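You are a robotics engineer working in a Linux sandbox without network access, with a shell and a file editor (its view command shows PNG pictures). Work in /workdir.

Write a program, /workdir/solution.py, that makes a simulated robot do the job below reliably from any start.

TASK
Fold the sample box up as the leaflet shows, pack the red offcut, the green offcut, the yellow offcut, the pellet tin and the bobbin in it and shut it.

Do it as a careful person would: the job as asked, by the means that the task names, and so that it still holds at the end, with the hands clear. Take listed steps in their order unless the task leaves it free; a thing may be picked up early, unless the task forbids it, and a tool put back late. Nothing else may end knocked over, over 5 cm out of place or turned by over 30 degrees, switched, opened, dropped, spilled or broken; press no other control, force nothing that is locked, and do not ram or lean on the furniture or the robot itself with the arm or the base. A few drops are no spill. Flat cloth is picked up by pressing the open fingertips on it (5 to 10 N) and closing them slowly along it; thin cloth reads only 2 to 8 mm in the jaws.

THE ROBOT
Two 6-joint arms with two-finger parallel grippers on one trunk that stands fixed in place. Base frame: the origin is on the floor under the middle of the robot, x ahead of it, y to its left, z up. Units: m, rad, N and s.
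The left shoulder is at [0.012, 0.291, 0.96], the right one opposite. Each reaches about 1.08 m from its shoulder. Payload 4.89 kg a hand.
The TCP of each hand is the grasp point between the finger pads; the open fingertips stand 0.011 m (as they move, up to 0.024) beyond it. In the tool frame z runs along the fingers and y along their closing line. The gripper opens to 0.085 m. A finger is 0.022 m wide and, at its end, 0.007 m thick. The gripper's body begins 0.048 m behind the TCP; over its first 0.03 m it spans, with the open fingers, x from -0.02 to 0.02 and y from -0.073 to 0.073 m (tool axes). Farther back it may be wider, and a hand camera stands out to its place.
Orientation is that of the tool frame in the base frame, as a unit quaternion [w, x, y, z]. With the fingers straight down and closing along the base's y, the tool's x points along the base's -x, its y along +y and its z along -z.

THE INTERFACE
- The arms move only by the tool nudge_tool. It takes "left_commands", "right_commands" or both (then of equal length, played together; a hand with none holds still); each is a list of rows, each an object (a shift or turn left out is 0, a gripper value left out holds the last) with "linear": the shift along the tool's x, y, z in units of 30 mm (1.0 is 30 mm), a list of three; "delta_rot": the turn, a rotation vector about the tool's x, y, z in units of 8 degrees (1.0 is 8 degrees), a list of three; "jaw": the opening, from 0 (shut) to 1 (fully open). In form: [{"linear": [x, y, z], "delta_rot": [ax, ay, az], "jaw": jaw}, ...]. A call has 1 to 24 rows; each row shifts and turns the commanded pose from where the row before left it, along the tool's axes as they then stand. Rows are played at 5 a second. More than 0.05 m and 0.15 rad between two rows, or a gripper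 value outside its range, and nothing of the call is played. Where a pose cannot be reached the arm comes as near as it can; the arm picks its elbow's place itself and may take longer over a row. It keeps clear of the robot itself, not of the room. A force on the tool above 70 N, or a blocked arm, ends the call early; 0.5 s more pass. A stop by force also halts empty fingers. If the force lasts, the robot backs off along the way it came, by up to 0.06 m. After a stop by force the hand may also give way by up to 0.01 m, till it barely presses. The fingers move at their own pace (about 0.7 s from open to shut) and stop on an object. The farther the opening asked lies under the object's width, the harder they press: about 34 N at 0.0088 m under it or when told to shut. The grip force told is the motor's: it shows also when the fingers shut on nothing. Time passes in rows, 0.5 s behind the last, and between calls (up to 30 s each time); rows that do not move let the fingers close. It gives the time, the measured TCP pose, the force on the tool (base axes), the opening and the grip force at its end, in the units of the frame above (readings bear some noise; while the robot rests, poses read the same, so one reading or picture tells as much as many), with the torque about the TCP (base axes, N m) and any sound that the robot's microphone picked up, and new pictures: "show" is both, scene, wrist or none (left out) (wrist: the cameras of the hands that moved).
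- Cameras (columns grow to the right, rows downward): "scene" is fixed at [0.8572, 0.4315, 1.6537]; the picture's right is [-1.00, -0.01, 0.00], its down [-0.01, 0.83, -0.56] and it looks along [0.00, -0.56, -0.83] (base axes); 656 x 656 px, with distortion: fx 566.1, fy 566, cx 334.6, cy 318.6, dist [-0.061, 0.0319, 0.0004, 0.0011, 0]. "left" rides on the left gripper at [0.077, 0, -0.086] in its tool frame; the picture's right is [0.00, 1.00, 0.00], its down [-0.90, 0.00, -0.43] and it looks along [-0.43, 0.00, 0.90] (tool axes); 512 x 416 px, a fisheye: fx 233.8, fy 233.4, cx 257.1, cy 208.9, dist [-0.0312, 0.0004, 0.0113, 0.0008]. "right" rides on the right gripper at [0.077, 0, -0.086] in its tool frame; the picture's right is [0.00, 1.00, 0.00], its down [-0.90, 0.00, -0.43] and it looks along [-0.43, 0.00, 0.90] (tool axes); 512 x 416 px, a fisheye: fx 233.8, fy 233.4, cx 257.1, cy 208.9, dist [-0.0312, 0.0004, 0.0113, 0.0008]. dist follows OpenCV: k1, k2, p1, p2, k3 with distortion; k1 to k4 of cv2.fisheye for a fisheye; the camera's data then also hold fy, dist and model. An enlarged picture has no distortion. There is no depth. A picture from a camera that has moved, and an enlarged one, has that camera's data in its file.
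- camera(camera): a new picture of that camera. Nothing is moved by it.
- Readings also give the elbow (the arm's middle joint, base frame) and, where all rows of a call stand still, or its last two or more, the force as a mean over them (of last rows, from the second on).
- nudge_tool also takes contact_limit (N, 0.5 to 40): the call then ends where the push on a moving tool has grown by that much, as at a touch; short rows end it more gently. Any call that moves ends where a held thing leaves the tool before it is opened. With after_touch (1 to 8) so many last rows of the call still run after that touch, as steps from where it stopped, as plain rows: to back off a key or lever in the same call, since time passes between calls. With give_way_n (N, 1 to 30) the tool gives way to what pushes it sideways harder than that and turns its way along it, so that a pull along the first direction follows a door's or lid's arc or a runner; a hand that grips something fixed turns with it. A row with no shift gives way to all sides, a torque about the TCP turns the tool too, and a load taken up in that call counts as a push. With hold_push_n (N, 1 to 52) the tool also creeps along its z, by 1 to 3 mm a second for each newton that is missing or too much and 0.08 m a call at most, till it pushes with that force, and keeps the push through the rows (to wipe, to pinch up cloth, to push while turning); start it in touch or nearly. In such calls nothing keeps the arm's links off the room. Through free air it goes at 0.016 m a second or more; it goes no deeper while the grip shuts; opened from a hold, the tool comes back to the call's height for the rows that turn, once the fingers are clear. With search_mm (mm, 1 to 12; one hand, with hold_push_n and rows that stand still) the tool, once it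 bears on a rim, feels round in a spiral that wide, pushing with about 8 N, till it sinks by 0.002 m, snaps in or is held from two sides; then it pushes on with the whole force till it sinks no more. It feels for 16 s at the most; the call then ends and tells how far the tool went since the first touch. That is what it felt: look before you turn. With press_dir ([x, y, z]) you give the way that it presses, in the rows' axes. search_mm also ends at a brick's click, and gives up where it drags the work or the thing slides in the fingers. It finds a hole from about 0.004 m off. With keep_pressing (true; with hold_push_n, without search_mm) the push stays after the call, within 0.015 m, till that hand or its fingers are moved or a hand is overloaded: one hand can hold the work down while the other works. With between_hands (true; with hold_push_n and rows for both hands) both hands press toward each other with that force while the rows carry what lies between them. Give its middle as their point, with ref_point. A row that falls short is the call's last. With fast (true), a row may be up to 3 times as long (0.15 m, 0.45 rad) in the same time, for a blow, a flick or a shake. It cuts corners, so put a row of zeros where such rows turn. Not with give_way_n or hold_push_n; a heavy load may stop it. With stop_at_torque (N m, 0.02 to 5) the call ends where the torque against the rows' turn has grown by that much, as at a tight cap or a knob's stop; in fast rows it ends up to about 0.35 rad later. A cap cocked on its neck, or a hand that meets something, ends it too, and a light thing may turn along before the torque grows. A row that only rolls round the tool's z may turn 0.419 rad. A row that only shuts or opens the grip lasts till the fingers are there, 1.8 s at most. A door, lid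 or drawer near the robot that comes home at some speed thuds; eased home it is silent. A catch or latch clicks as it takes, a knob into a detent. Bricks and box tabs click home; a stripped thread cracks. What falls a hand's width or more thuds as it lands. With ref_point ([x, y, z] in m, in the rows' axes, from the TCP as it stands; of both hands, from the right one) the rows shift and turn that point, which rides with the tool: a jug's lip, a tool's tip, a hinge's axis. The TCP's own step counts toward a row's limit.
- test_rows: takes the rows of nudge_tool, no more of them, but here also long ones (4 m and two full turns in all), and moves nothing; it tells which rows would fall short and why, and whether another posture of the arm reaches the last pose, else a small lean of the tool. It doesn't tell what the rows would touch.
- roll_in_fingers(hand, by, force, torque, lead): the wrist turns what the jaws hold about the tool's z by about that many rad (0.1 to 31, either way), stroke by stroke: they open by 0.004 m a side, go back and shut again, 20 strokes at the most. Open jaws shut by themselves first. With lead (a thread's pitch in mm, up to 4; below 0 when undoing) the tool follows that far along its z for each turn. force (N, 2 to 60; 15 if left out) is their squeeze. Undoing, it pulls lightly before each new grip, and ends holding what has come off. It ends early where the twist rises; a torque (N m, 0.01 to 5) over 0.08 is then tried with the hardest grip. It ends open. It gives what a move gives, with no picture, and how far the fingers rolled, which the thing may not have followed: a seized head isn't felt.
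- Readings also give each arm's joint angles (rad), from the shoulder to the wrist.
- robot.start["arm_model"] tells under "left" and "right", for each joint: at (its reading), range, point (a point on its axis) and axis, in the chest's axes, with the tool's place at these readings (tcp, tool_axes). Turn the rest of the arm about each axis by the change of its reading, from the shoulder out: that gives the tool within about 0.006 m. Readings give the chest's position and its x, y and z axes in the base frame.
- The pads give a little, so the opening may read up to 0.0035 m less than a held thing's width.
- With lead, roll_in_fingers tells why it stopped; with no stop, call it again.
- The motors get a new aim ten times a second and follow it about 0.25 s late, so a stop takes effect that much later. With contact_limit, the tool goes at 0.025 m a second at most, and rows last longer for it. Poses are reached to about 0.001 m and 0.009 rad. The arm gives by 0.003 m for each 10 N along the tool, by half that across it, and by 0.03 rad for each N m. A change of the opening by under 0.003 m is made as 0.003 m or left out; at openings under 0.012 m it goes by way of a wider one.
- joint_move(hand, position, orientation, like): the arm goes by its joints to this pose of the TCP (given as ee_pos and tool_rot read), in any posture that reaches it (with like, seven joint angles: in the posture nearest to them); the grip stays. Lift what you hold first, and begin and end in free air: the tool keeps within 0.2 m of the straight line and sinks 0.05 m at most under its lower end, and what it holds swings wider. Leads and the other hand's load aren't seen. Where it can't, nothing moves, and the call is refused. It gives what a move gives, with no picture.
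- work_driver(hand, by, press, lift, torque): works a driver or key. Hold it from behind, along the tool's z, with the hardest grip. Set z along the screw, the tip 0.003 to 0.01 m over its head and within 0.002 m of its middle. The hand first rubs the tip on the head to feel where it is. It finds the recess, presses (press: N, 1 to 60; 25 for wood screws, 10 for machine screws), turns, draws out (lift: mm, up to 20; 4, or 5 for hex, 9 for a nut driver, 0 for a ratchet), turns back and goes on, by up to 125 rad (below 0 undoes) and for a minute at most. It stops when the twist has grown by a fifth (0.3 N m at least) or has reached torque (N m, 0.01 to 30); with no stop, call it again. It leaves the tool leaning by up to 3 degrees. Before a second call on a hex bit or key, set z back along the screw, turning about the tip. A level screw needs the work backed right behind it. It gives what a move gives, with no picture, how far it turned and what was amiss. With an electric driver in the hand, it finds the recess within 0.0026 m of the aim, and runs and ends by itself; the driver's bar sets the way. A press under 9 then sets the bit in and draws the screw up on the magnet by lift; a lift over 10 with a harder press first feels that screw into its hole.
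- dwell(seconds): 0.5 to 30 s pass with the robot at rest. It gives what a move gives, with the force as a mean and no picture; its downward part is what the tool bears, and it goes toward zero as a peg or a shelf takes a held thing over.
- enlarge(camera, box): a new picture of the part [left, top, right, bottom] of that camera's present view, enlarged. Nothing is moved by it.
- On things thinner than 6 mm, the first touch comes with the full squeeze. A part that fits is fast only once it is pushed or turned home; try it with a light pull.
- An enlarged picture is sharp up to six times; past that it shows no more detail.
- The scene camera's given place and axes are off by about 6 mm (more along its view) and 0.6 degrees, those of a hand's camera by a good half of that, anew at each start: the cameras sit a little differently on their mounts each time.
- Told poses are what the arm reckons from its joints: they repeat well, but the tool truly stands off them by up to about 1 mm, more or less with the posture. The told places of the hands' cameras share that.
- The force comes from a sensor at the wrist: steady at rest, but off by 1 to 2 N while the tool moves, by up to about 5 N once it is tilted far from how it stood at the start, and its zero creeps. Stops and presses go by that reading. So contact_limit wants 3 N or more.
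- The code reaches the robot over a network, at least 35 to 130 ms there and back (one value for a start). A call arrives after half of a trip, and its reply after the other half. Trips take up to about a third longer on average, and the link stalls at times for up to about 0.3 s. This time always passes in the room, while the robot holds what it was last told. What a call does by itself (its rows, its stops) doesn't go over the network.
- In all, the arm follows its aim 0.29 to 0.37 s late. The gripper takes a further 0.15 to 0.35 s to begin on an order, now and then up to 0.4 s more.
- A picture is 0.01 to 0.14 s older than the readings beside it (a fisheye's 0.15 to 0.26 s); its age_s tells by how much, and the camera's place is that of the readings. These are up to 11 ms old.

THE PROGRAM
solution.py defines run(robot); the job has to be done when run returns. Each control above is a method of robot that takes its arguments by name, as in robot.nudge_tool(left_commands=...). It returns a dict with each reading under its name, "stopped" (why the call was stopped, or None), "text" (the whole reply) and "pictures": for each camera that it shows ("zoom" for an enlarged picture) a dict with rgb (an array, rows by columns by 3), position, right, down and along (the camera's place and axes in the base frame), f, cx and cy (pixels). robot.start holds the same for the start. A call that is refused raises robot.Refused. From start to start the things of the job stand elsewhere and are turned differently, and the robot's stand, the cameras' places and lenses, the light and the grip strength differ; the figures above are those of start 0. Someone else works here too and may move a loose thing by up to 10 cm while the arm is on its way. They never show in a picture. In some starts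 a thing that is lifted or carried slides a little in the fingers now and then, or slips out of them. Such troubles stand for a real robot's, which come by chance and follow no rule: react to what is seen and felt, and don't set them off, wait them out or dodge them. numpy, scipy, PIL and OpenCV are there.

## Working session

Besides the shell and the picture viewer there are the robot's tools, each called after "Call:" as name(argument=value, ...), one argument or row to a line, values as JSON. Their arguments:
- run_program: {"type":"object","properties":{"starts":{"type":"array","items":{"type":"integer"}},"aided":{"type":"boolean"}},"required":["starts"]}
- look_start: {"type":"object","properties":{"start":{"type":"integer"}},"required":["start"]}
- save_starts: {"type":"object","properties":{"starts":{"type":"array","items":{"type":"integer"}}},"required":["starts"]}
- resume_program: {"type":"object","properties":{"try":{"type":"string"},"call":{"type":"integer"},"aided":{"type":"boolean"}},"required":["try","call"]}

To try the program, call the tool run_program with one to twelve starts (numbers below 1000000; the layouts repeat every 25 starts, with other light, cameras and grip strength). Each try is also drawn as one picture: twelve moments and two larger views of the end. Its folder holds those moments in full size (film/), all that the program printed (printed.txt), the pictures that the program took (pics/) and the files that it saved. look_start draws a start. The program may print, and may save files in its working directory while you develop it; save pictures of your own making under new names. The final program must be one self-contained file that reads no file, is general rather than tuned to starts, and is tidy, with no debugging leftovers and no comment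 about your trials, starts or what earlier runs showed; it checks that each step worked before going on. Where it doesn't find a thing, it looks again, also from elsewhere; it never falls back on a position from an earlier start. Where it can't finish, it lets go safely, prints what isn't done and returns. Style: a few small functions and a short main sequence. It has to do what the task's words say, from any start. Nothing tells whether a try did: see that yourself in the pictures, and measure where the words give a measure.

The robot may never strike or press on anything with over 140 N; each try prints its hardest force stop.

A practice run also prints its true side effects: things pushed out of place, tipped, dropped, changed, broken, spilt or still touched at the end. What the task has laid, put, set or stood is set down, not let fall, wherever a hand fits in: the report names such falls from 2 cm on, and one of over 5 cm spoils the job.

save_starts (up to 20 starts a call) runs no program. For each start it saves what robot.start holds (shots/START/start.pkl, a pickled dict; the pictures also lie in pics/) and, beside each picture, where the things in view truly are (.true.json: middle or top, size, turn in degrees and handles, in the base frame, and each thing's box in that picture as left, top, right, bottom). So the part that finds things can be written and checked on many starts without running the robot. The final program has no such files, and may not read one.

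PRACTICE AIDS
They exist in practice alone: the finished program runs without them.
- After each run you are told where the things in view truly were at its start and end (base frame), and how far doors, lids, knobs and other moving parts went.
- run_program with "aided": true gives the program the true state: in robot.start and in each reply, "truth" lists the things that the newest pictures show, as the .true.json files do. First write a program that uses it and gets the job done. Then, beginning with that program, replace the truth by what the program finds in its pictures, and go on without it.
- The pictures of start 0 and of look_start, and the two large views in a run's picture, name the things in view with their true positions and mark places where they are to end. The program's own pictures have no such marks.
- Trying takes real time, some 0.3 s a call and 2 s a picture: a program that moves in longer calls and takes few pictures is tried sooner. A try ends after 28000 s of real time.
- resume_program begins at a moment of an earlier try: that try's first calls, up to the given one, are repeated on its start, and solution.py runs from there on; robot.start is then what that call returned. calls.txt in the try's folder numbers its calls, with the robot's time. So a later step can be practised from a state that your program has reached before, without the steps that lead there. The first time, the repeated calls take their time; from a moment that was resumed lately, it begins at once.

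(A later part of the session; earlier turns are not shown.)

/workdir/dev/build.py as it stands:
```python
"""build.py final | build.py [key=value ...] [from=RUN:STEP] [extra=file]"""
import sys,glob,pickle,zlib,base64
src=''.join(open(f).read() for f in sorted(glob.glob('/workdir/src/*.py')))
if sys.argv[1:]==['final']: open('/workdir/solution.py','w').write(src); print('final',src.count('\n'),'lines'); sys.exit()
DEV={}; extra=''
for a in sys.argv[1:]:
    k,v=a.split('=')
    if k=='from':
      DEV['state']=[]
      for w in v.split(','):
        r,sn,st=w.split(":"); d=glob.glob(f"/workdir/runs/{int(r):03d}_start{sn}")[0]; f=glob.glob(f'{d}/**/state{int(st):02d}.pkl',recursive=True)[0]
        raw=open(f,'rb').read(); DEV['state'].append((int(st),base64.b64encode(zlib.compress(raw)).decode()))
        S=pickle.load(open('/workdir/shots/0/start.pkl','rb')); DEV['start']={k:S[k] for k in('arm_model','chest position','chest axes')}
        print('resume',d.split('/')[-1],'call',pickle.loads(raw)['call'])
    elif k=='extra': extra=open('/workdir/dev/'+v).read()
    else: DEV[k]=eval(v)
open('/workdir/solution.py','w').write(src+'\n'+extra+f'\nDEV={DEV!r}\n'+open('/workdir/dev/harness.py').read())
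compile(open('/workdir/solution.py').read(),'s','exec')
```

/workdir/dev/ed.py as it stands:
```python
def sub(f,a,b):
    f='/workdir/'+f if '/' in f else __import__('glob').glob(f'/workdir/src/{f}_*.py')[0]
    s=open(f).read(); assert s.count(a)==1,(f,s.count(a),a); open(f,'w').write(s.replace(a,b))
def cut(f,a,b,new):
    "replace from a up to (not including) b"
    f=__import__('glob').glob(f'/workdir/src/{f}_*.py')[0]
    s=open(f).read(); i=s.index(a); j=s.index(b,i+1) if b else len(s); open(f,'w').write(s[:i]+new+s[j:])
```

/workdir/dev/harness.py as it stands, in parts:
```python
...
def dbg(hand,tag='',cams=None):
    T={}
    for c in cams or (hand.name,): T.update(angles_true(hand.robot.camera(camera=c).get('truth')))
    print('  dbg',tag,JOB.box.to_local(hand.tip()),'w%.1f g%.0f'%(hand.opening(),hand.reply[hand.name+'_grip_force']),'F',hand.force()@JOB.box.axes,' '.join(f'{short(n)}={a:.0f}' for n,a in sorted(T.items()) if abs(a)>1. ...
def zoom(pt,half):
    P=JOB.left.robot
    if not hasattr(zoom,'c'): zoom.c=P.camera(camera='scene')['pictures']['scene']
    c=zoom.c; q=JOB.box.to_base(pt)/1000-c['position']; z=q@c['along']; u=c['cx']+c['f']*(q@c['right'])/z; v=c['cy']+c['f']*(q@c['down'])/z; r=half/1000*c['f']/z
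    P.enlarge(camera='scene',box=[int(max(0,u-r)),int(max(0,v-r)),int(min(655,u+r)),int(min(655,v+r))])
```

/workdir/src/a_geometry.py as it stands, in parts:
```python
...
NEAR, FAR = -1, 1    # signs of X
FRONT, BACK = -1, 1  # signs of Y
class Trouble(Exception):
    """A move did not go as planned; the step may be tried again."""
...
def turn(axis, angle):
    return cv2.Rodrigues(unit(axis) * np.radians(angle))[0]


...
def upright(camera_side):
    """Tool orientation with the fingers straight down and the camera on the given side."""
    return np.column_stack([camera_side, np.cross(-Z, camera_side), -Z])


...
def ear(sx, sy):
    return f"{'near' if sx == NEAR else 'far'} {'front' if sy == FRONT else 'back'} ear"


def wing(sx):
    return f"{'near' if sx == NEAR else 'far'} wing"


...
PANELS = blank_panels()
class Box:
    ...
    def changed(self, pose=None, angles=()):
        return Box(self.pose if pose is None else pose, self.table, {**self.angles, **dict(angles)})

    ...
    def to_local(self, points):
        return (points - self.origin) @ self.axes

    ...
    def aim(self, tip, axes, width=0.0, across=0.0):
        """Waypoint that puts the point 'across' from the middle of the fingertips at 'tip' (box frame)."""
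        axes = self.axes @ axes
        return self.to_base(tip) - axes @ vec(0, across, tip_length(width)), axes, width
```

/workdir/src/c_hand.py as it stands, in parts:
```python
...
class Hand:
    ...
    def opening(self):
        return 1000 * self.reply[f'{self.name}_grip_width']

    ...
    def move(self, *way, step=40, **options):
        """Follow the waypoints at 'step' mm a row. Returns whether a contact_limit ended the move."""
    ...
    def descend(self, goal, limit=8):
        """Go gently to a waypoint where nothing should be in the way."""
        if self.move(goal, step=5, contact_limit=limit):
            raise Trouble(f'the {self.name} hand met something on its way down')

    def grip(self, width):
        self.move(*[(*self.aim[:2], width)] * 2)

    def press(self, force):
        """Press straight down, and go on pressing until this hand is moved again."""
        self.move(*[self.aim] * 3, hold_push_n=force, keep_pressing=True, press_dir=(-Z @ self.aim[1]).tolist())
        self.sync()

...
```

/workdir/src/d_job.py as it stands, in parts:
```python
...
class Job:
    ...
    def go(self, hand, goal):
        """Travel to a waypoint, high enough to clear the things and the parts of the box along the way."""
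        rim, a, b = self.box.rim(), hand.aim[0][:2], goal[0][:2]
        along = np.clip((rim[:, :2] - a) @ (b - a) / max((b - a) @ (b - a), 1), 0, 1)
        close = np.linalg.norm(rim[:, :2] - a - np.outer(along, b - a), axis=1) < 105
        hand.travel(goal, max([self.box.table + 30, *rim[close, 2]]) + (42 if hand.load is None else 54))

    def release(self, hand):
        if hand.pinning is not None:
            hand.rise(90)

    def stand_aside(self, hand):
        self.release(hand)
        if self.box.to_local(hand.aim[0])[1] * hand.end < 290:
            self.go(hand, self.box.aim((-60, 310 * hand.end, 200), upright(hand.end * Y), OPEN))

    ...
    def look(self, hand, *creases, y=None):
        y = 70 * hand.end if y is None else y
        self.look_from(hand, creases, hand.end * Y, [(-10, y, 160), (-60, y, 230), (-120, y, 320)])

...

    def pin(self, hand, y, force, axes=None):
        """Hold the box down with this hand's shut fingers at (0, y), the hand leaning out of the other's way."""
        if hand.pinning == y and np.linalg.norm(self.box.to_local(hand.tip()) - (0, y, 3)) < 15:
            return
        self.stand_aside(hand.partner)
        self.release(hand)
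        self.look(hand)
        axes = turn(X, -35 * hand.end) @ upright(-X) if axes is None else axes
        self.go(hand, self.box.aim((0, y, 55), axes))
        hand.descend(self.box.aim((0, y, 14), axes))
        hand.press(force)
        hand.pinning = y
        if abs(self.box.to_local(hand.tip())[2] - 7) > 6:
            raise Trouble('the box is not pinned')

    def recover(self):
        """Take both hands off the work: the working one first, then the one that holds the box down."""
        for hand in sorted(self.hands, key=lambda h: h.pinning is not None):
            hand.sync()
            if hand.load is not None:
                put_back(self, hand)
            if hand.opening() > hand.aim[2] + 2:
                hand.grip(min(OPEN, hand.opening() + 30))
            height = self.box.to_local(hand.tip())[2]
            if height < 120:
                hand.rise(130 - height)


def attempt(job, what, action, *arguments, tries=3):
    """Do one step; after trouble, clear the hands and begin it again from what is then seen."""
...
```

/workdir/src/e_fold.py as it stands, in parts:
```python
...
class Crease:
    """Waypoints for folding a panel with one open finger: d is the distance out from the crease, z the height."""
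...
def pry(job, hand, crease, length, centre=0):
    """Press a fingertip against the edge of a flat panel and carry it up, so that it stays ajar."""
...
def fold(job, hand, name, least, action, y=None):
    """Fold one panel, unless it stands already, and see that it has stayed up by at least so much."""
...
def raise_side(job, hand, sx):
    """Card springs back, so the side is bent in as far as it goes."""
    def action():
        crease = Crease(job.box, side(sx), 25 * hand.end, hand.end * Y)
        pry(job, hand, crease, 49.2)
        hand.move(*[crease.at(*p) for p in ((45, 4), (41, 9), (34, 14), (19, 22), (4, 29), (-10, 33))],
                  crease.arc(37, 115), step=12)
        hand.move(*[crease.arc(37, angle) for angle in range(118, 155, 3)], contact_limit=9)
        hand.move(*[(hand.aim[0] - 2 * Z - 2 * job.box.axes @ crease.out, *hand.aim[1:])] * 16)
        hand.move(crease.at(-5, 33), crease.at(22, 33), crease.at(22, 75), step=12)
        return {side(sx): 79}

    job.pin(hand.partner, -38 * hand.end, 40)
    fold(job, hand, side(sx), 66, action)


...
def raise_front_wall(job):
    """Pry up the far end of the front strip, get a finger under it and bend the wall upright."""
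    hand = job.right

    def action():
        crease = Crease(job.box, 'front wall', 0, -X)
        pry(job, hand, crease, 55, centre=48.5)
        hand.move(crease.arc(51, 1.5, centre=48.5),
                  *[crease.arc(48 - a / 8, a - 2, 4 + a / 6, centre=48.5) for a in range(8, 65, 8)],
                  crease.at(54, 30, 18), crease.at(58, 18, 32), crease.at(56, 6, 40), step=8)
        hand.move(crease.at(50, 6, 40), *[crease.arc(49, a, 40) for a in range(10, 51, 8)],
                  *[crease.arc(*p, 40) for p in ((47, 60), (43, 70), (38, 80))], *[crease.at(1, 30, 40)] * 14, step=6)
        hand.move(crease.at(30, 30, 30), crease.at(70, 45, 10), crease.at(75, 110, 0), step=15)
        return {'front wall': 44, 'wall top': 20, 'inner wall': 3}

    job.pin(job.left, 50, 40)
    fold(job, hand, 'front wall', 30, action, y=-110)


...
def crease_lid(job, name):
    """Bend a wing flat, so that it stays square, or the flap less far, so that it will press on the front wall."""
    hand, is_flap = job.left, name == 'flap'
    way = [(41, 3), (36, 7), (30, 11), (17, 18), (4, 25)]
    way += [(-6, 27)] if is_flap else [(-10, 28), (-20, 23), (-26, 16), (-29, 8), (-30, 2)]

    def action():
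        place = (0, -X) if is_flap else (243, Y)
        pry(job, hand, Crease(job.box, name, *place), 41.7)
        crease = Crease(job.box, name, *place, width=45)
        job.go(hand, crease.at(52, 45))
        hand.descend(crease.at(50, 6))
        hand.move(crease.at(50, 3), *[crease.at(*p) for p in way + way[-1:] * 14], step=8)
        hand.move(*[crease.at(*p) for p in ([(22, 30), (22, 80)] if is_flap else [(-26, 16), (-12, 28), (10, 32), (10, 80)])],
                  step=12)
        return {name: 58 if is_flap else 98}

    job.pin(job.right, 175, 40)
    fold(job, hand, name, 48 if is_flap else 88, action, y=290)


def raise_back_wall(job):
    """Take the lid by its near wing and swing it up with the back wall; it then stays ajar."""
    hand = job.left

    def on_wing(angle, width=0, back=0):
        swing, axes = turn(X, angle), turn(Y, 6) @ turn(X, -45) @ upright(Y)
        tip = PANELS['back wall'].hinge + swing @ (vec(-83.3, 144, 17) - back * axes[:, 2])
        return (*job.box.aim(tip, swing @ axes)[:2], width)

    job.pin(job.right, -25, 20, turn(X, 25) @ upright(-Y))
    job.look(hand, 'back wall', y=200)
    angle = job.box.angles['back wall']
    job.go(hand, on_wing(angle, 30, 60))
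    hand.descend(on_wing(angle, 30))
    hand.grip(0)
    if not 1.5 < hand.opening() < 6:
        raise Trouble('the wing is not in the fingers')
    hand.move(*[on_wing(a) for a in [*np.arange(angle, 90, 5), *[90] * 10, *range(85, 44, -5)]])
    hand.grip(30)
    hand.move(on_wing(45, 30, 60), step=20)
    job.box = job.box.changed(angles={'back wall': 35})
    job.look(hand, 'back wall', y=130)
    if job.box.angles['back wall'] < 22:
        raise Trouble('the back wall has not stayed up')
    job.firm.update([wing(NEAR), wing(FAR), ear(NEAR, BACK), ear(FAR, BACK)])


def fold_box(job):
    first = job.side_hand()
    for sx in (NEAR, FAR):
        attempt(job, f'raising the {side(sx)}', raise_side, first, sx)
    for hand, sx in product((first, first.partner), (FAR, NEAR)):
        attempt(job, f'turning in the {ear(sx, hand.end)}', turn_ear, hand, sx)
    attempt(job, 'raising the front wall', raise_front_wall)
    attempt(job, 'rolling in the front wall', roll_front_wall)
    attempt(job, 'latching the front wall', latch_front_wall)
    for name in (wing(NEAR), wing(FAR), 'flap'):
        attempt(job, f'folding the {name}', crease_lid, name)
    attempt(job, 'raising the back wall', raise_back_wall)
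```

View /workdir/pics/leaf.png

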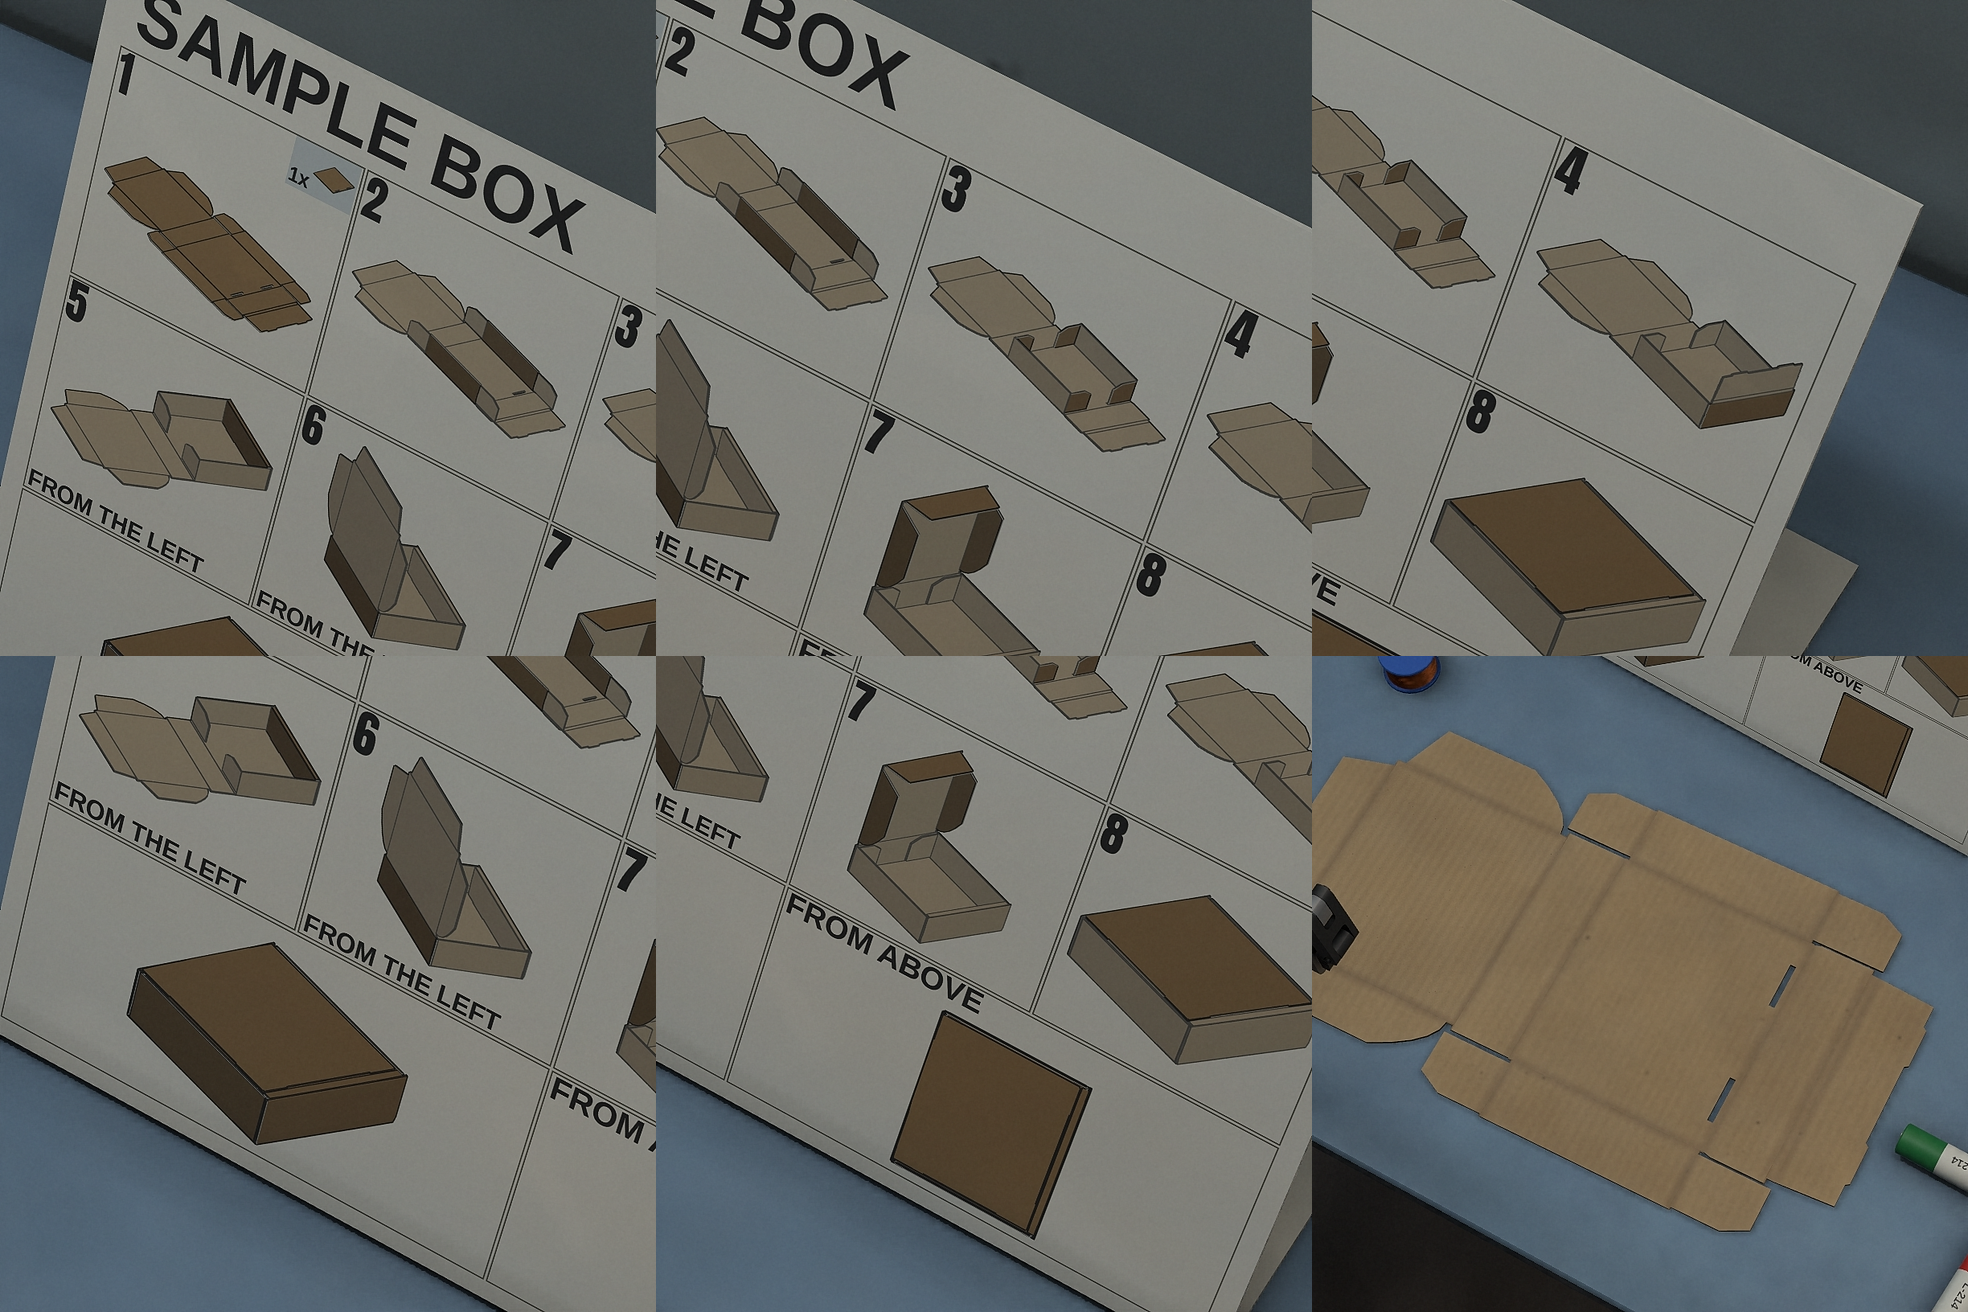

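```bash
cd /workdir; mkdir -p dev/keep; cp -r src dev/keep/src_v1; python3 - <<'EOF'
exec(open('/workdir/dev/ed.py').read())
cut('d','    def pin(self','    def recover','''    def pin(self, hand, y, *creases, lean=35):
        """Hold the box down with this hand's shut fingers at (0, y), the hand leaning out of the other's way."""
        if hand.pinning == y and np.linalg.norm(self.box.to_local(hand.tip()) - (0, y, 3)) < 15:
            return
        self.stand_aside(hand.partner)
        self.release(hand)
        self.look(hand, *creases)
        axes = turn(X, -lean * hand.end) @ upright(-X)
        self.go(hand, self.box.aim((0, y, max(55, y - 45)), axes))
        hand.descend(self.box.aim((0, y, 14), axes), limit=14)
        hand.press(40)
        hand.pinning = y
        if abs(self.box.to_local(hand.tip())[2] - 7) > 6:
            raise Trouble('the box is not pinned')

''')
s=open('/workdir/src/e_fold.py').read()
s=s.replace("-38 * hand.end, 40)","-38 * hand.end)").replace("job.pin(job.left, 50, 40)","job.pin(job.left, 50)")
open('/workdir/src/e_fold.py','w').write(s)
sub('e',"""    job.pin(job.right, 175, 40)
""","""    job.pin(job.right, 175, 'back wall')
    job.box = job.box.changed(angles={'back wall': 0})
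""")
cut('e','def raise_back_wall','def fold_box','''def raise_back_wall(job):
    """Take the lid by its flap and stand it upright with the back wall; let go, it stays ajar."""
    hand = job.left

    def on_flap(angle, slant, width=0, back=0):
        swing, axes = turn(X, angle), turn(X, slant - 90) @ upright(-X)
        tip = PANELS['back wall'].hinge + swing @ (202 * Y - (24 + back) * axes[:, 2])
        return (*job.box.aim(tip, swing @ axes)[:2], width)

    def action():
        angle, slant = job.box.angles['back wall'], np.clip(job.box.angles['flap'], 40, 55)
        if job.box.angles['flap'] < 15 and angle < 8:
            pry(job, hand, Crease(job.box, 'flap', 0, -X), 41.7)
            probe(hand)
        job.go(hand, on_flap(angle, slant, 38, 55))
        hand.descend(on_flap(angle, slant, 38))
        probe(hand)
        hand.grip(0)
        probe(hand)
        if not 1.5 < hand.opening() < 6:
            raise Trouble('the flap is not in the fingers')
        top = 130 - slant
        hand.move(*[on_flap(a, slant) for a in [*np.arange(angle, top, 5), *[top] * 10]])
        probe(hand)
        hand.move(*[on_flap(a, slant) for a in np.linspace(top, 42, 9)])
        hand.grip(38)
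        probe(hand)
        hand.move(on_flap(42, slant, 38, 55), step=20)
        return {'back wall': 38, 'flap': max(job.box.angles['flap'], 22)}

    job.pin(job.right, -10, 'back wall', lean=30)
    job.look(hand, 'back wall', 'flap', y=220)
    fold(job, hand, 'back wall', 28, action, y=220)


def probe(hand):
    pass


''')
sub('e',"""    for name in (wing(NEAR), wing(FAR), 'flap'):
        attempt(job, f'folding the {name}', crease_lid, name)
    attempt(job, 'raising the back wall', raise_back_wall)
""","""    attempt(job, 'raising the back wall', raise_back_wall)
    for name in (wing(NEAR), wing(FAR), 'flap'):
        attempt(job, f'folding the {name}', crease_lid, name)
    attempt(job, 'lifting the lid again', raise_back_wall)
    job.firm.update([wing(NEAR), wing(FAR), ear(NEAR, BACK), ear(FAR, BACK)])
""")
import pickle
f='/workdir/runs/068_start0/state12.pkl'; S=pickle.load(open(f,'rb')); S['what']='raising the back wall'; pickle.dump(S,open(f,'wb'))
EOF
cat > dev/x2.py <<'EOF'
def probe(hand):
    dbg(hand,hand.name,('scene',)); zoom((0,180,80),220)
EOF
python3 dev/build.py tries=1 last=16 from=68:0:12 extra=x2.py 'hide=("nbe","fbe")'
```

```text
resume 068_start0 call 160
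```

```bash
cd /workdir; ls src dev runs | head -150; wc -l src/*.py
```

```text
dev:
build.py
e1.py
e10.py
e11.py
e12.py
e13.py
e14.py
e15.py
e16.py
e17.py
e18.py
e2.py
e3.py
e4.py
e5.py
e6.py
e7.py
e8.py
e9.py
ed.py
evalfit.py
harness.py
ik.py
keep
lg.sh
lib0.py
sheet.py
showmask.py
t1.py
trace.py
vt.py
x1.py
x2.py
x3.py

runs:
002_start0
003_start8
004_start6
005_start1
006_start1
007_start1
008_start1
009_start1
010_start1
011_start1
012_start1
013_start1
014_start1
015_start1
016_start1
017_start6
018_start6
019_start6
020_start6
021_start6
022_start6
023_start6
024_start6
025_start6
026_start6
027_start6
028_start6
029_start6
030_start6
031_start6
032_start6
033_start6
034_start6
035_start6
036_start6
037_start6
038_start6
039_start6
040_start6
041_start6
042_start6
043_start6
044_start6
045_start6
046_start6
047_start6
048_start6
049_start6
050_start6
051_start6
052_start6
053_start6
054_start6
055_start0
055_start1
055_start11
055_start7
056_start0
056_start1
056_start11
056_start6
057_start1
058_start0
058_start1
058_start6
059_start6
060_start0
061_start0
062_start0
062_start1
062_start2
062_start6
063_start6
064_start0
064_start1
064_start2
064_start6
065_start6
066_start6
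067_start6
068_start0
068_start1
068_start2
068_start3
068_start4
068_start5
069_start4
070_start4
071_start4
072_start4

src:
a_geometry.py
b_vision.py
c_hand.py
d_job.py
e_fold.py
f_pack.py
g_shut.py
h_main.py
  167 src/a_geometry.py
  268 src/b_vision.py
  170 src/c_hand.py
  244 src/d_job.py
  255 src/e_fold.py
  169 src/f_pack.py
   66 src/g_shut.py
   16 src/h_main.py
 1355 total
```

```bash
cd /workdir; cat src/a*.py src/b*.py
```

```text
"""Fold the sample box, pack the five things in it and shut it.

Lengths are in mm and angles in degrees. The box frame lies in the middle of the box's floor, on the
table: X points away from the robot, Y toward the lid, Z up.
"""
import re
from contextlib import suppress
from itertools import product

import cv2
import numpy as np
from scipy.optimize import least_squares
from scipy.spatial.transform import Rotation

X, Y, Z = np.eye(3)
OPEN = 85.0          # widest opening of the jaws
CARD = 3.0           # thickness of the card
REACH = 895.0        # radius round an arm's first axis within which it works with upright fingers
NEAR, FAR = -1, 1    # signs of X
FRONT, BACK = -1, 1  # signs of Y


class Trouble(Exception):
    """A move did not go as planned; the step may be tried again."""


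class Unfinished(Exception):
    """A step cannot be done."""


# ---------------------------------------------------------------- geometry

def vec(*values):
    return np.array(values, float)


def unit(v):
    return v / np.linalg.norm(v)


def cos_sin(angle):
    return vec(np.cos(np.radians(angle)), np.sin(np.radians(angle)))


def turn(axis, angle):
    return cv2.Rodrigues(unit(axis) * np.radians(angle))[0]


def turn_between(a, b):
    """Rotation vector (rad, in the axes of a) that takes orientation a to b."""
    return Rotation.from_matrix(a.T @ b).as_rotvec()


def upright(camera_side):
    """Tool orientation with the fingers straight down and the camera on the given side."""
    return np.column_stack([camera_side, np.cross(-Z, camera_side), -Z])


def tip_length(width):
    """How far the fingertips stand beyond the TCP at this opening."""
    return np.sqrt(57.1 ** 2 - (width / 2 - 5.9) ** 2) - 32.8


def along_outline(corners, spacing):
    """Evenly spaced points on a counter-clockwise polygon, and the outward normal at each."""
    points, normals = [], []
    for a, b in zip(corners, np.roll(corners, -1, axis=0)):
        count = int(np.ceil(np.linalg.norm(b - a) / spacing))
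        points += [a + (b - a) * i / count for i in range(count)]
        normals += [np.cross(unit(b - a), Z)] * count
    return np.array(points), np.array(normals)


# ---------------------------------------------------------------- the box

class Panel:
    """One panel of the flat blank: it hangs on its parent by a crease and lies along 'out' from it."""

    def __init__(self, parent, crease, out, corners):
        self.parent, self.out = parent, out
        self.hinge, self.axis = out * crease + Z * CARD / 2, np.cross(out, Z)
        corners = np.array([(x, y, CARD / 2) for x, y in corners])
        if np.cross(corners, np.roll(corners, -1, axis=0)).sum(0)[2] < 0:
            corners = corners[::-1]
        self.rim, self.normals = along_outline(corners, 7)
        self.middles = (self.rim + np.roll(self.rim, -1, axis=0)) / 2


def mirrored(half):
    return half + [(-x, y) for x, y in reversed(half)]


def side(sx):
    return f"{'near' if sx == NEAR else 'far'} side"


def ear(sx, sy):
    return f"{'near' if sx == NEAR else 'far'} {'front' if sy == FRONT else 'back'} ear"


def wing(sx):
    return f"{'near' if sx == NEAR else 'far'} wing"


def blank_panels():
    panels = {
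        'floor': Panel(None, 0, Y, mirrored([(91.5, -81.5), (91.5, 81.5)])),
        'front wall': Panel('floor', 81.5, -Y, mirrored([(93, -81.5), (93, -130.4)])),
        'wall top': Panel('front wall', 130.4, -Y, mirrored([(93, -130.4), (93, -137.5)])),
        'inner wall': Panel('wall top', 137.5, -Y, mirrored(
            [(89, -137.5), (86, -185), (67, -185), (67, -188), (34, -188), (34, -185)])),
        'back wall': Panel('floor', 81.5, Y, mirrored([(92.5, 81.5), (92.5, 130.5)])),
        'lid': Panel('back wall', 130.5, Y, mirrored([(88.5, 130.5), (88.5, 283.5)])),
        'flap': Panel('lid', 283.5, Y, mirrored([(84, 283.5), (82.5, 286), (71.5, 324)]))}
    wing_corners = [(86.8, 136.5), (89, 136.5), (102, 143), (113, 155), (121.5, 169), (128.3, 183), (128.3, 261.5),
                    (89.5, 279), (86.8, 279)]
    for sx in (NEAR, FAR):
        def placed(corners, sy=1):
            return [(sx * x, sy * y) for x, y in corners]
        panels[side(sx)] = Panel('floor', 91.3, sx * X, placed([(91.3, -79.5), (140.8, -79.5), (140.8, 79.5), (91.3, 79.5)]))
        for sy, corner, end in ((FRONT, 118.5, 139), (BACK, 115, 134.5)):
            corners = [(94.5, 78), (139, 78), (139, corner), (128.5, end), (94.5, end)]
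            panels[ear(sx, sy)] = Panel(side(sx), 78, sy * Y, placed(corners, sy))
        panels[wing(sx)] = Panel('lid', 86.8, sx * X, placed(wing_corners))
    return panels


PANELS = blank_panels()


class Box:
    """Where the box lies (x, y, yaw, on a table of some height) and how far each crease is folded."""

    def __init__(self, pose, table, angles=None):
        self.pose, self.table = vec(*pose), table
        self.angles = dict(angles or dict.fromkeys(PANELS, 0.0))
        self.axes, self.origin = turn(Z, self.pose[2]), vec(*self.pose[:2], table)

    def changed(self, pose=None, angles=()):
        return Box(self.pose if pose is None else pose, self.table, {**self.angles, **dict(angles)})

    def to_base(self, points):
        return np.asarray(points, float) @ self.axes.T + self.origin

    def to_local(self, points):
        return (points - self.origin) @ self.axes

    def frames(self):
        """For each panel, the rotation and shift that take it from the flat blank to the base frame."""
        frames = {None: (self.axes, self.origin)}
        for name, panel in PANELS.items():
            axes, shift = frames[panel.parent]
            fold = turn(panel.axis, self.angles[name])
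            frames[name] = axes @ fold, shift + axes @ (panel.hinge - fold @ panel.hinge)
        return frames

    def rim(self):
        """Points along the edges of all panels, in the base frame."""
        frames = self.frames()
        return np.vstack([panel.rim @ frames[name][0].T + frames[name][1] for name, panel in PANELS.items()])

    def aim(self, tip, axes, width=0.0, across=0.0):
        """Waypoint that puts the point 'across' from the middle of the fingertips at 'tip' (box frame)."""
        axes = self.axes @ axes
        return self.to_base(tip) - axes @ vec(0, across, tip_length(width)), axes, width


# ---------------------------------------------------------------- seeing

# Colours as (log red/green, log blue/green), counted from the colour of the table.
HUES = {'table': (0, 0), 'card': (0.32, -0.39), 'grey': (0.2, -0.14), 'red': (1.0, -0.17),
        'green': (-0.38, -0.47), 'yellow': (0.32, -1.05), 'blue': (-0.2, 0.45)}


# The part of a hand camera's picture that neither its own fingers nor what they hold can cover.
OFF_HAND = np.ones((416, 512), np.float32)
for sign in (-1, 1):
    cv2.fillPoly(OFF_HAND, [np.array([(257 + sign * u, v) for u, v in (
        (0, 195), (45, 205), (70, 228), (100, 228), (135, 275), (215, 280), (260, 420), (0, 420))])], 0)


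class View:
    """A hand camera's picture, with the camera's pose and a mask for each colour."""

    def __init__(self, picture, mount, tint, table):
        self.picture, self.mount = picture, mount
        self.told_axes = np.column_stack([picture[key] for key in ('right', 'down', 'along')])
        rgb = picture['rgb'].astype(np.float32) + 4
        smooth = cv2.GaussianBlur(rgb, (0, 0), 0.6)
        hue = np.log(smooth[..., ::2] / smooth[..., 1:2])
        self.tint = self.table_tint(hue, table) if tint is None else tint
        nearest = np.argmin([((hue - self.tint - h) ** 2).sum(-1) for h in HUES.values()], axis=0)
        lit = smooth.max(-1) > 42
        self.mask = {name: ((nearest == i) & lit).astype(np.float32) for i, name in enumerate(HUES)}
        self.mask['white'] = self.mask['grey'] * (smooth[..., 1] > 0.75 * np.percentile(smooth[..., 1][lit], 75))
        self.mask['pink'] = self.pink(hue - self.tint, lit)
        self.ground = self.mask['table'] + self.mask['grey'] * OFF_HAND
        self.warmth = (rgb[..., 0] / np.exp(self.tint[0]) - rgb[..., 2] / np.exp(self.tint[1])).astype(np.float32)

    def table_tint(self, hue, table):
        """The table's colour in this camera: the commonest one that has the card's colour beside it."""
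        ground = np.dstack([*np.meshgrid(np.arange(650, 1000, 4), np.arange(-500, 400, 4)), np.full((225, 88), table)])
        pixels = self.project(ground)
        bright = self.sample(self.picture['rgb'][..., 1], pixels) > 70
        counts, edges, _ = np.histogram2d(*self.sample(hue, pixels)[bright].T, bins=200, range=[(-1, 1)] * 2)
        counts = cv2.GaussianBlur(counts, (0, 0), 2)
        card = np.roll(counts, [-round(100 * h) for h in HUES['card']], axis=(0, 1))
        return edges[list(np.unravel_index(np.argmax(counts * (card + 0.01)), counts.shape))] + 0.005

    def pink(self, hue, lit):
        """Whatever is reddish, except the copper wire next to the bobbin's blue."""
        reddish = (hue @ (1, 0.8) > 0.23) & (hue[..., 0] > 0.3) & lit
        bobbin = cv2.dilate(cv2.erode(self.mask['blue'], np.ones((2, 2))), np.ones((10, 10))) > 0
        patches = cv2.connectedComponents((reddish | bobbin).astype(np.uint8))[1]
        return (reddish & ~np.isin(patches, patches[bobbin])).astype(np.float32)

    def camera(self):
        """Position and axes of the camera, corrected by the error of its mount (mm, degrees)."""
        return (1000 * np.asarray(self.picture['position']) + self.told_axes @ self.mount[:3],
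                self.told_axes @ cv2.Rodrigues(np.radians(self.mount[3:]))[0])

    def project(self, points):
        position, axes = self.camera()
        q, lens = (points - position) @ axes, self.picture
        radius = np.hypot(q[..., 0], q[..., 1]) + 1e-9
        angle = np.minimum(np.arctan2(radius, q[..., 2]), 1.5)
        scale = angle * np.polyval([*lens['dist'][::-1], 1], angle ** 2) / radius
        return np.stack([lens['cx'] + lens['f'] * scale * q[..., 0], lens['cy'] + lens['fy'] * scale * q[..., 1]], -1)

    @staticmethod
    def sample(image, pixels):
        return cv2.remap(image, pixels.astype(np.float32), None, cv2.INTER_LINEAR)

    def from_above(self, colour, grid, height):
        """The mask of a colour, as it falls on a level plane."""
        return self.sample(self.mask[colour], self.project(grid.points(height)))

    def silhouette(self, box):
        mask = np.zeros(self.warmth.shape, np.uint8)
        frames = box.frames()
        for name, panel in PANELS.items():
            axes, shift = frames[name]
            for depth in (-CARD / 2, 0, CARD / 2):
                outline = self.project((panel.rim + depth * Z) @ axes.T + shift)
                cv2.fillPoly(mask, [np.round(outline * 16).astype(np.int32)], 1, shift=4)
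        return mask

    def agreement(self, box):
        """Card pixels that the box's silhouette covers, less the background pixels that it covers."""
        return float((self.silhouette(box) * (self.mask['card'] - self.mask['table'] - self.mask['grey'] / 2)).sum())

    def misfit(self, box):
        """Table seen well inside the box's silhouette and card seen well outside it, per card seen inside."""
        covered = self.silhouette(box)
        inside, near, around = (change(covered, np.ones((size, size))) for change, size in (
            (cv2.erode, 5), (cv2.dilate, 5), (cv2.dilate, 41)))
        card = self.mask['card']
        return ((self.mask['table'] * inside * OFF_HAND).sum() + (card * (around - near)).sum()) / ((card * covered).sum() + 1)

    def edge_matches(self, box, reach):
        """For each panel: points of its silhouette edges, the nearby card-to-table edge pixels, and their normals."""
        covered, frames, position = self.silhouette(box), box.frames(), self.camera()[0]
        steps = np.arange(-reach - 4, reach + 4.1, 0.5)
        matches = []
        for name, panel in PANELS.items():
            axes, shift = frames[name]
            sight = (position - shift) @ axes - panel.middles
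            edge_on = np.sign((sight * panel.normals).sum(1))
            flat = panel.middles - np.outer(edge_on * np.sign(sight[:, 2]), Z * CARD / 2)
            pixels, ahead, inward = (self.project(p @ axes.T + shift) for p in (
                flat, flat + np.cross(Z, panel.normals), panel.middles - panel.normals * CARD / 2))
            normals = (ahead - pixels)[:, ::-1] * (1, -1)
            normals *= (np.sign(((pixels - inward) * normals).sum(1)) / np.linalg.norm(normals, axis=1))[:, None]
            lines = pixels[:, None] + steps[:, None] * normals[:, None]
            free = ~self.sample(covered, lines)[:, (steps > 2) & (steps < 5.5)].any(1)
            card, ground, warmth = (self.sample(m, lines) for m in (self.mask['card'], self.ground, self.warmth))
            edge = (card[:, :-16] + card[:, 3:-13] > 1.5) & (ground[:, 13:-3] + ground[:, 16:] > 1.5)
            drop = np.where(edge, warmth[:, 6:-10] - warmth[:, 10:-6], 0)
            found = free & (drop.max(1) > 4)
            if found.any():
                weight = np.maximum(drop - 0.5 * drop.max(1, keepdims=True), 0)[found]
                offset = weight @ steps[8:-8] / weight.sum(1)
                matches.append((name, flat[found], pixels[found] + offset[:, None] * normals[found], normals[found]))
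        return matches


class Grid:
    """A level raster round a centre; its rows run along x, its columns along y."""

    def __init__(self, centre, half, cell):
        self.cell = cell
        self.x, self.y = (c + np.arange(-h, h + cell / 2, cell) for c, h in zip(centre, half))

    def points(self, height):
        x, y = np.meshgrid(self.x, self.y, indexing='ij')
        return np.dstack([x, y, np.full_like(x, height)])

    def index(self, points):
        return (points[..., :2] - (self.x[0], self.y[0])) / self.cell

    def lookup(self, image, points):
        row, column = np.moveaxis(np.round(self.index(points)).astype(int), -1, 0)
        return image[np.clip(row, 0, len(self.x) - 1), np.clip(column, 0, len(self.y) - 1)]

    def peak(self, score):
        row, column = np.unravel_index(np.argmax(score), score.shape)
        return score[row, column], vec(self.x[row], self.y[column])


SEEN = 0.5   # the score from which a thing counts as seen
BENCH = Grid((860, 0), (380, 760), 4)


def search_box(view, box, yaws):
    """Coarse pose of the box: its outline from this viewpoint is tried all over the bench."""
    card, table = (view.from_above(colour, BENCH, box.table) for colour in ('card', 'table'))
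    position, window, best = view.camera()[0], Grid((0, 0), (400, 400), BENCH.cell), (-np.inf, None)
    for yaw in yaws:
        turned = box.changed((*box.pose[:2], yaw))
        template, frames = np.zeros((len(window.x), len(window.y)), np.float32), turned.frames()
        for name, panel in PANELS.items():
            ray = panel.rim @ frames[name][0].T + frames[name][1] - position
            shadow = position + ray * (box.table - position[2]) / np.minimum(ray[:, 2:], -20)
            cv2.fillPoly(template, [np.round(window.index(shadow - box.origin)[:, ::-1]).astype(np.int32)], 1)
        score, place = BENCH.peak(cv2.filter2D(card - table, -1, template, borderType=cv2.BORDER_CONSTANT))
        best = max(best, (score, (*place, yaw)), key=lambda b: b[0])
    return box.changed(best[1])


def scan_angles(view, box, names):
    """The box with these creases folded as far as best agrees with the picture."""
    def merit(angles):
        return view.agreement(box.changed(angles=zip(names, angles))) - 0.3 * abs(believed - angles).sum()

    believed = vec(*[box.angles[name] for name in names])
    best = max([believed, *product(range(0, 111, 6 * len(names)), repeat=len(names))], key=merit)
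    for step in (6, 3, 6, 3, 6, 3, 3, 1.5):
        best = max(best + step * vec(*product((0, -1, 1), repeat=len(names))), key=merit)
    return box.changed(angles=zip(names, best))


def fit_box(views, box, slack, mounts=()):
    """Fit the pose, the creases named in slack (with their spread) and the given camera mounts to the card's edges.

    Returns the box, the number of edge points that lie on its outline, and their share of those found."""
    names, believed = list(slack), box
    start = np.r_[box.pose, [box.angles[n] for n in names], np.zeros(6 * len(mounts))]
    spread = np.r_[30, 30, 10, [slack[n] for n in names], [4, 4, 4, 0.4, 0.4, 0.4] * len(mounts)]

    def unpack(values):
        for mount, value in zip(mounts, values[3 + len(names):].reshape(-1, 6)):
            mount[:] = value
        return believed.changed(values[:3], zip(names, values[3:]))

    def misses(values, matches):
        frames = unpack(values).frames()
        return np.concatenate([
            ((view.project(np.vstack([p @ frames[n][0].T + frames[n][1] for n, p, _, _ in found]))
              - np.vstack([m[2] for m in found])) * np.vstack([m[3] for m in found])).sum(1)
            for view, found in zip(views, matches) if found] + [np.zeros(0)])

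    values = start
    for reach in (14, 8, 4, 3):
        matches = [view.edge_matches(unpack(values), reach) for view in views]
        soft = reach / 6
        values = least_squares(lambda v: np.r_[soft * np.arctan(misses(v, matches) / soft), (v - start) / spread],
                               values, x_scale=spread, max_nfev=12).x
    close = abs(misses(values, matches)) < 1.2
    return unpack(values), close.sum(), close.sum() / max(len(close), 1)


class Thing:
    """Something to be packed, and its place in the box. An offcut lies on its side; the others stand."""

    def __init__(self, name, colour, width, height, slot):
        self.name, self.colour, self.width, self.height, self.slot = name, colour, width, height, vec(*slot, CARD)
        self.lying = 'offcut' in name
        self.foot, self.yaw, self.packed = None, 0.0, False

    def spine(self):
        """Points on the ground that the thing reaches half its width beyond."""
        return self.foot + np.outer(np.linspace(-42, 42, 5) * self.lying, turn(Z, self.yaw) @ X)

    def looks(self, offsets, yaw):
        """Its marks as seen from above: lists of (colour, region, weight), each of which sums to about 1 on it."""
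        along, across = np.moveaxis(offsets[..., :2] @ turn(Z, yaw)[:2, :2], -1, 0)
        if self.lying:
            body = (abs(across) < 11) & (abs(along) < 49)
            label = body & (abs(along) < 17)
            return [[(self.colour, body & (along > 21), 1)], [(self.colour, body & (along < -21), 1)],
                    [('white', label, 1), (self.colour, label, -1)]]
        radius = np.hypot(along, across)
        ring = abs(radius - self.width / 2 - 6) < 4
        if self.colour == 'pink':
            return [[('pink', radius < 15, 1.5), ('red', radius < 5, -1.5), ('pink', ring, -4)]]
        return [[(self.colour, radius < 22, 1), (self.colour, ring, -1)]]


def things_to_pack():
    return [Thing('red offcut', 'red', 24, 24, (-25, 42)), Thing('green offcut', 'green', 24, 24, (-25, 3)),
            Thing('yellow offcut', 'yellow', 24, 24, (-25, -36)), Thing('pellet tin', 'pink', 44, 30, (52, -31)),
            Thing('bobbin', 'blue', 46, 30, (52, 32))]


def find_thing(view, thing, grid, ground):
    """How well the thing shows in the picture (about 0.5 to 1 if it does), its foot and its yaw."""
    level = ground + (thing.height / 2 if thing.lying else thing.height)
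    maps = {colour: view.from_above(colour, grid, level) for colour in {thing.colour, 'white', 'red'}}
    window, best = Grid((0, 0), (60, 60), grid.cell).points(0), (0, None, 0)

    def share(colour, region):
        return cv2.filter2D(maps[colour], -1, region / region.sum(dtype=np.float32), borderType=cv2.BORDER_CONSTANT)

    for yaw in range(-90, 90, 6) if thing.lying else (0,):
        marks = [sum(weight * share(colour, region) for colour, region, weight in mark) for mark in thing.looks(window, yaw)]
        score, place = grid.peak(0.7 * np.min(marks, axis=0) + 0.3 * np.mean(marks, axis=0))
        best = max(best, (score, place, yaw), key=lambda b: b[0])
    score, place, yaw = best
    if score < 0.1:
        return 0, None, 0
    fine = Grid(place, (66, 66), 1)
    colour, points = view.from_above(thing.colour, fine, level), fine.points(level)
    for _ in range(2):
        spots = [colour * cv2.dilate(mark[0][1].astype(np.uint8), np.ones((11, 11))) + 1e-9
                 for mark in thing.looks(points[..., :2] - place, yaw)[:2]]
        middles = [np.average(points, axis=(0, 1), weights=np.dstack([spot] * 3))[:2] for spot in spots]
        place = np.mean(middles, axis=0)
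        yaw = np.degrees(np.arctan2(*(middles[0] - middles[-1])[::-1]))
    if thing.lying:
        # The upper side of a cylinder, which is the one seen, seems shifted along it away from the camera.
        axis, sight = cos_sin(yaw), vec(*place, level) - view.camera()[0]
        place = place - axis * 9.4 * (sight[:2] @ axis) / np.hypot(sight[2], sight[:2] @ cos_sin(yaw + 90))
    return score, vec(*place, ground), yaw
```

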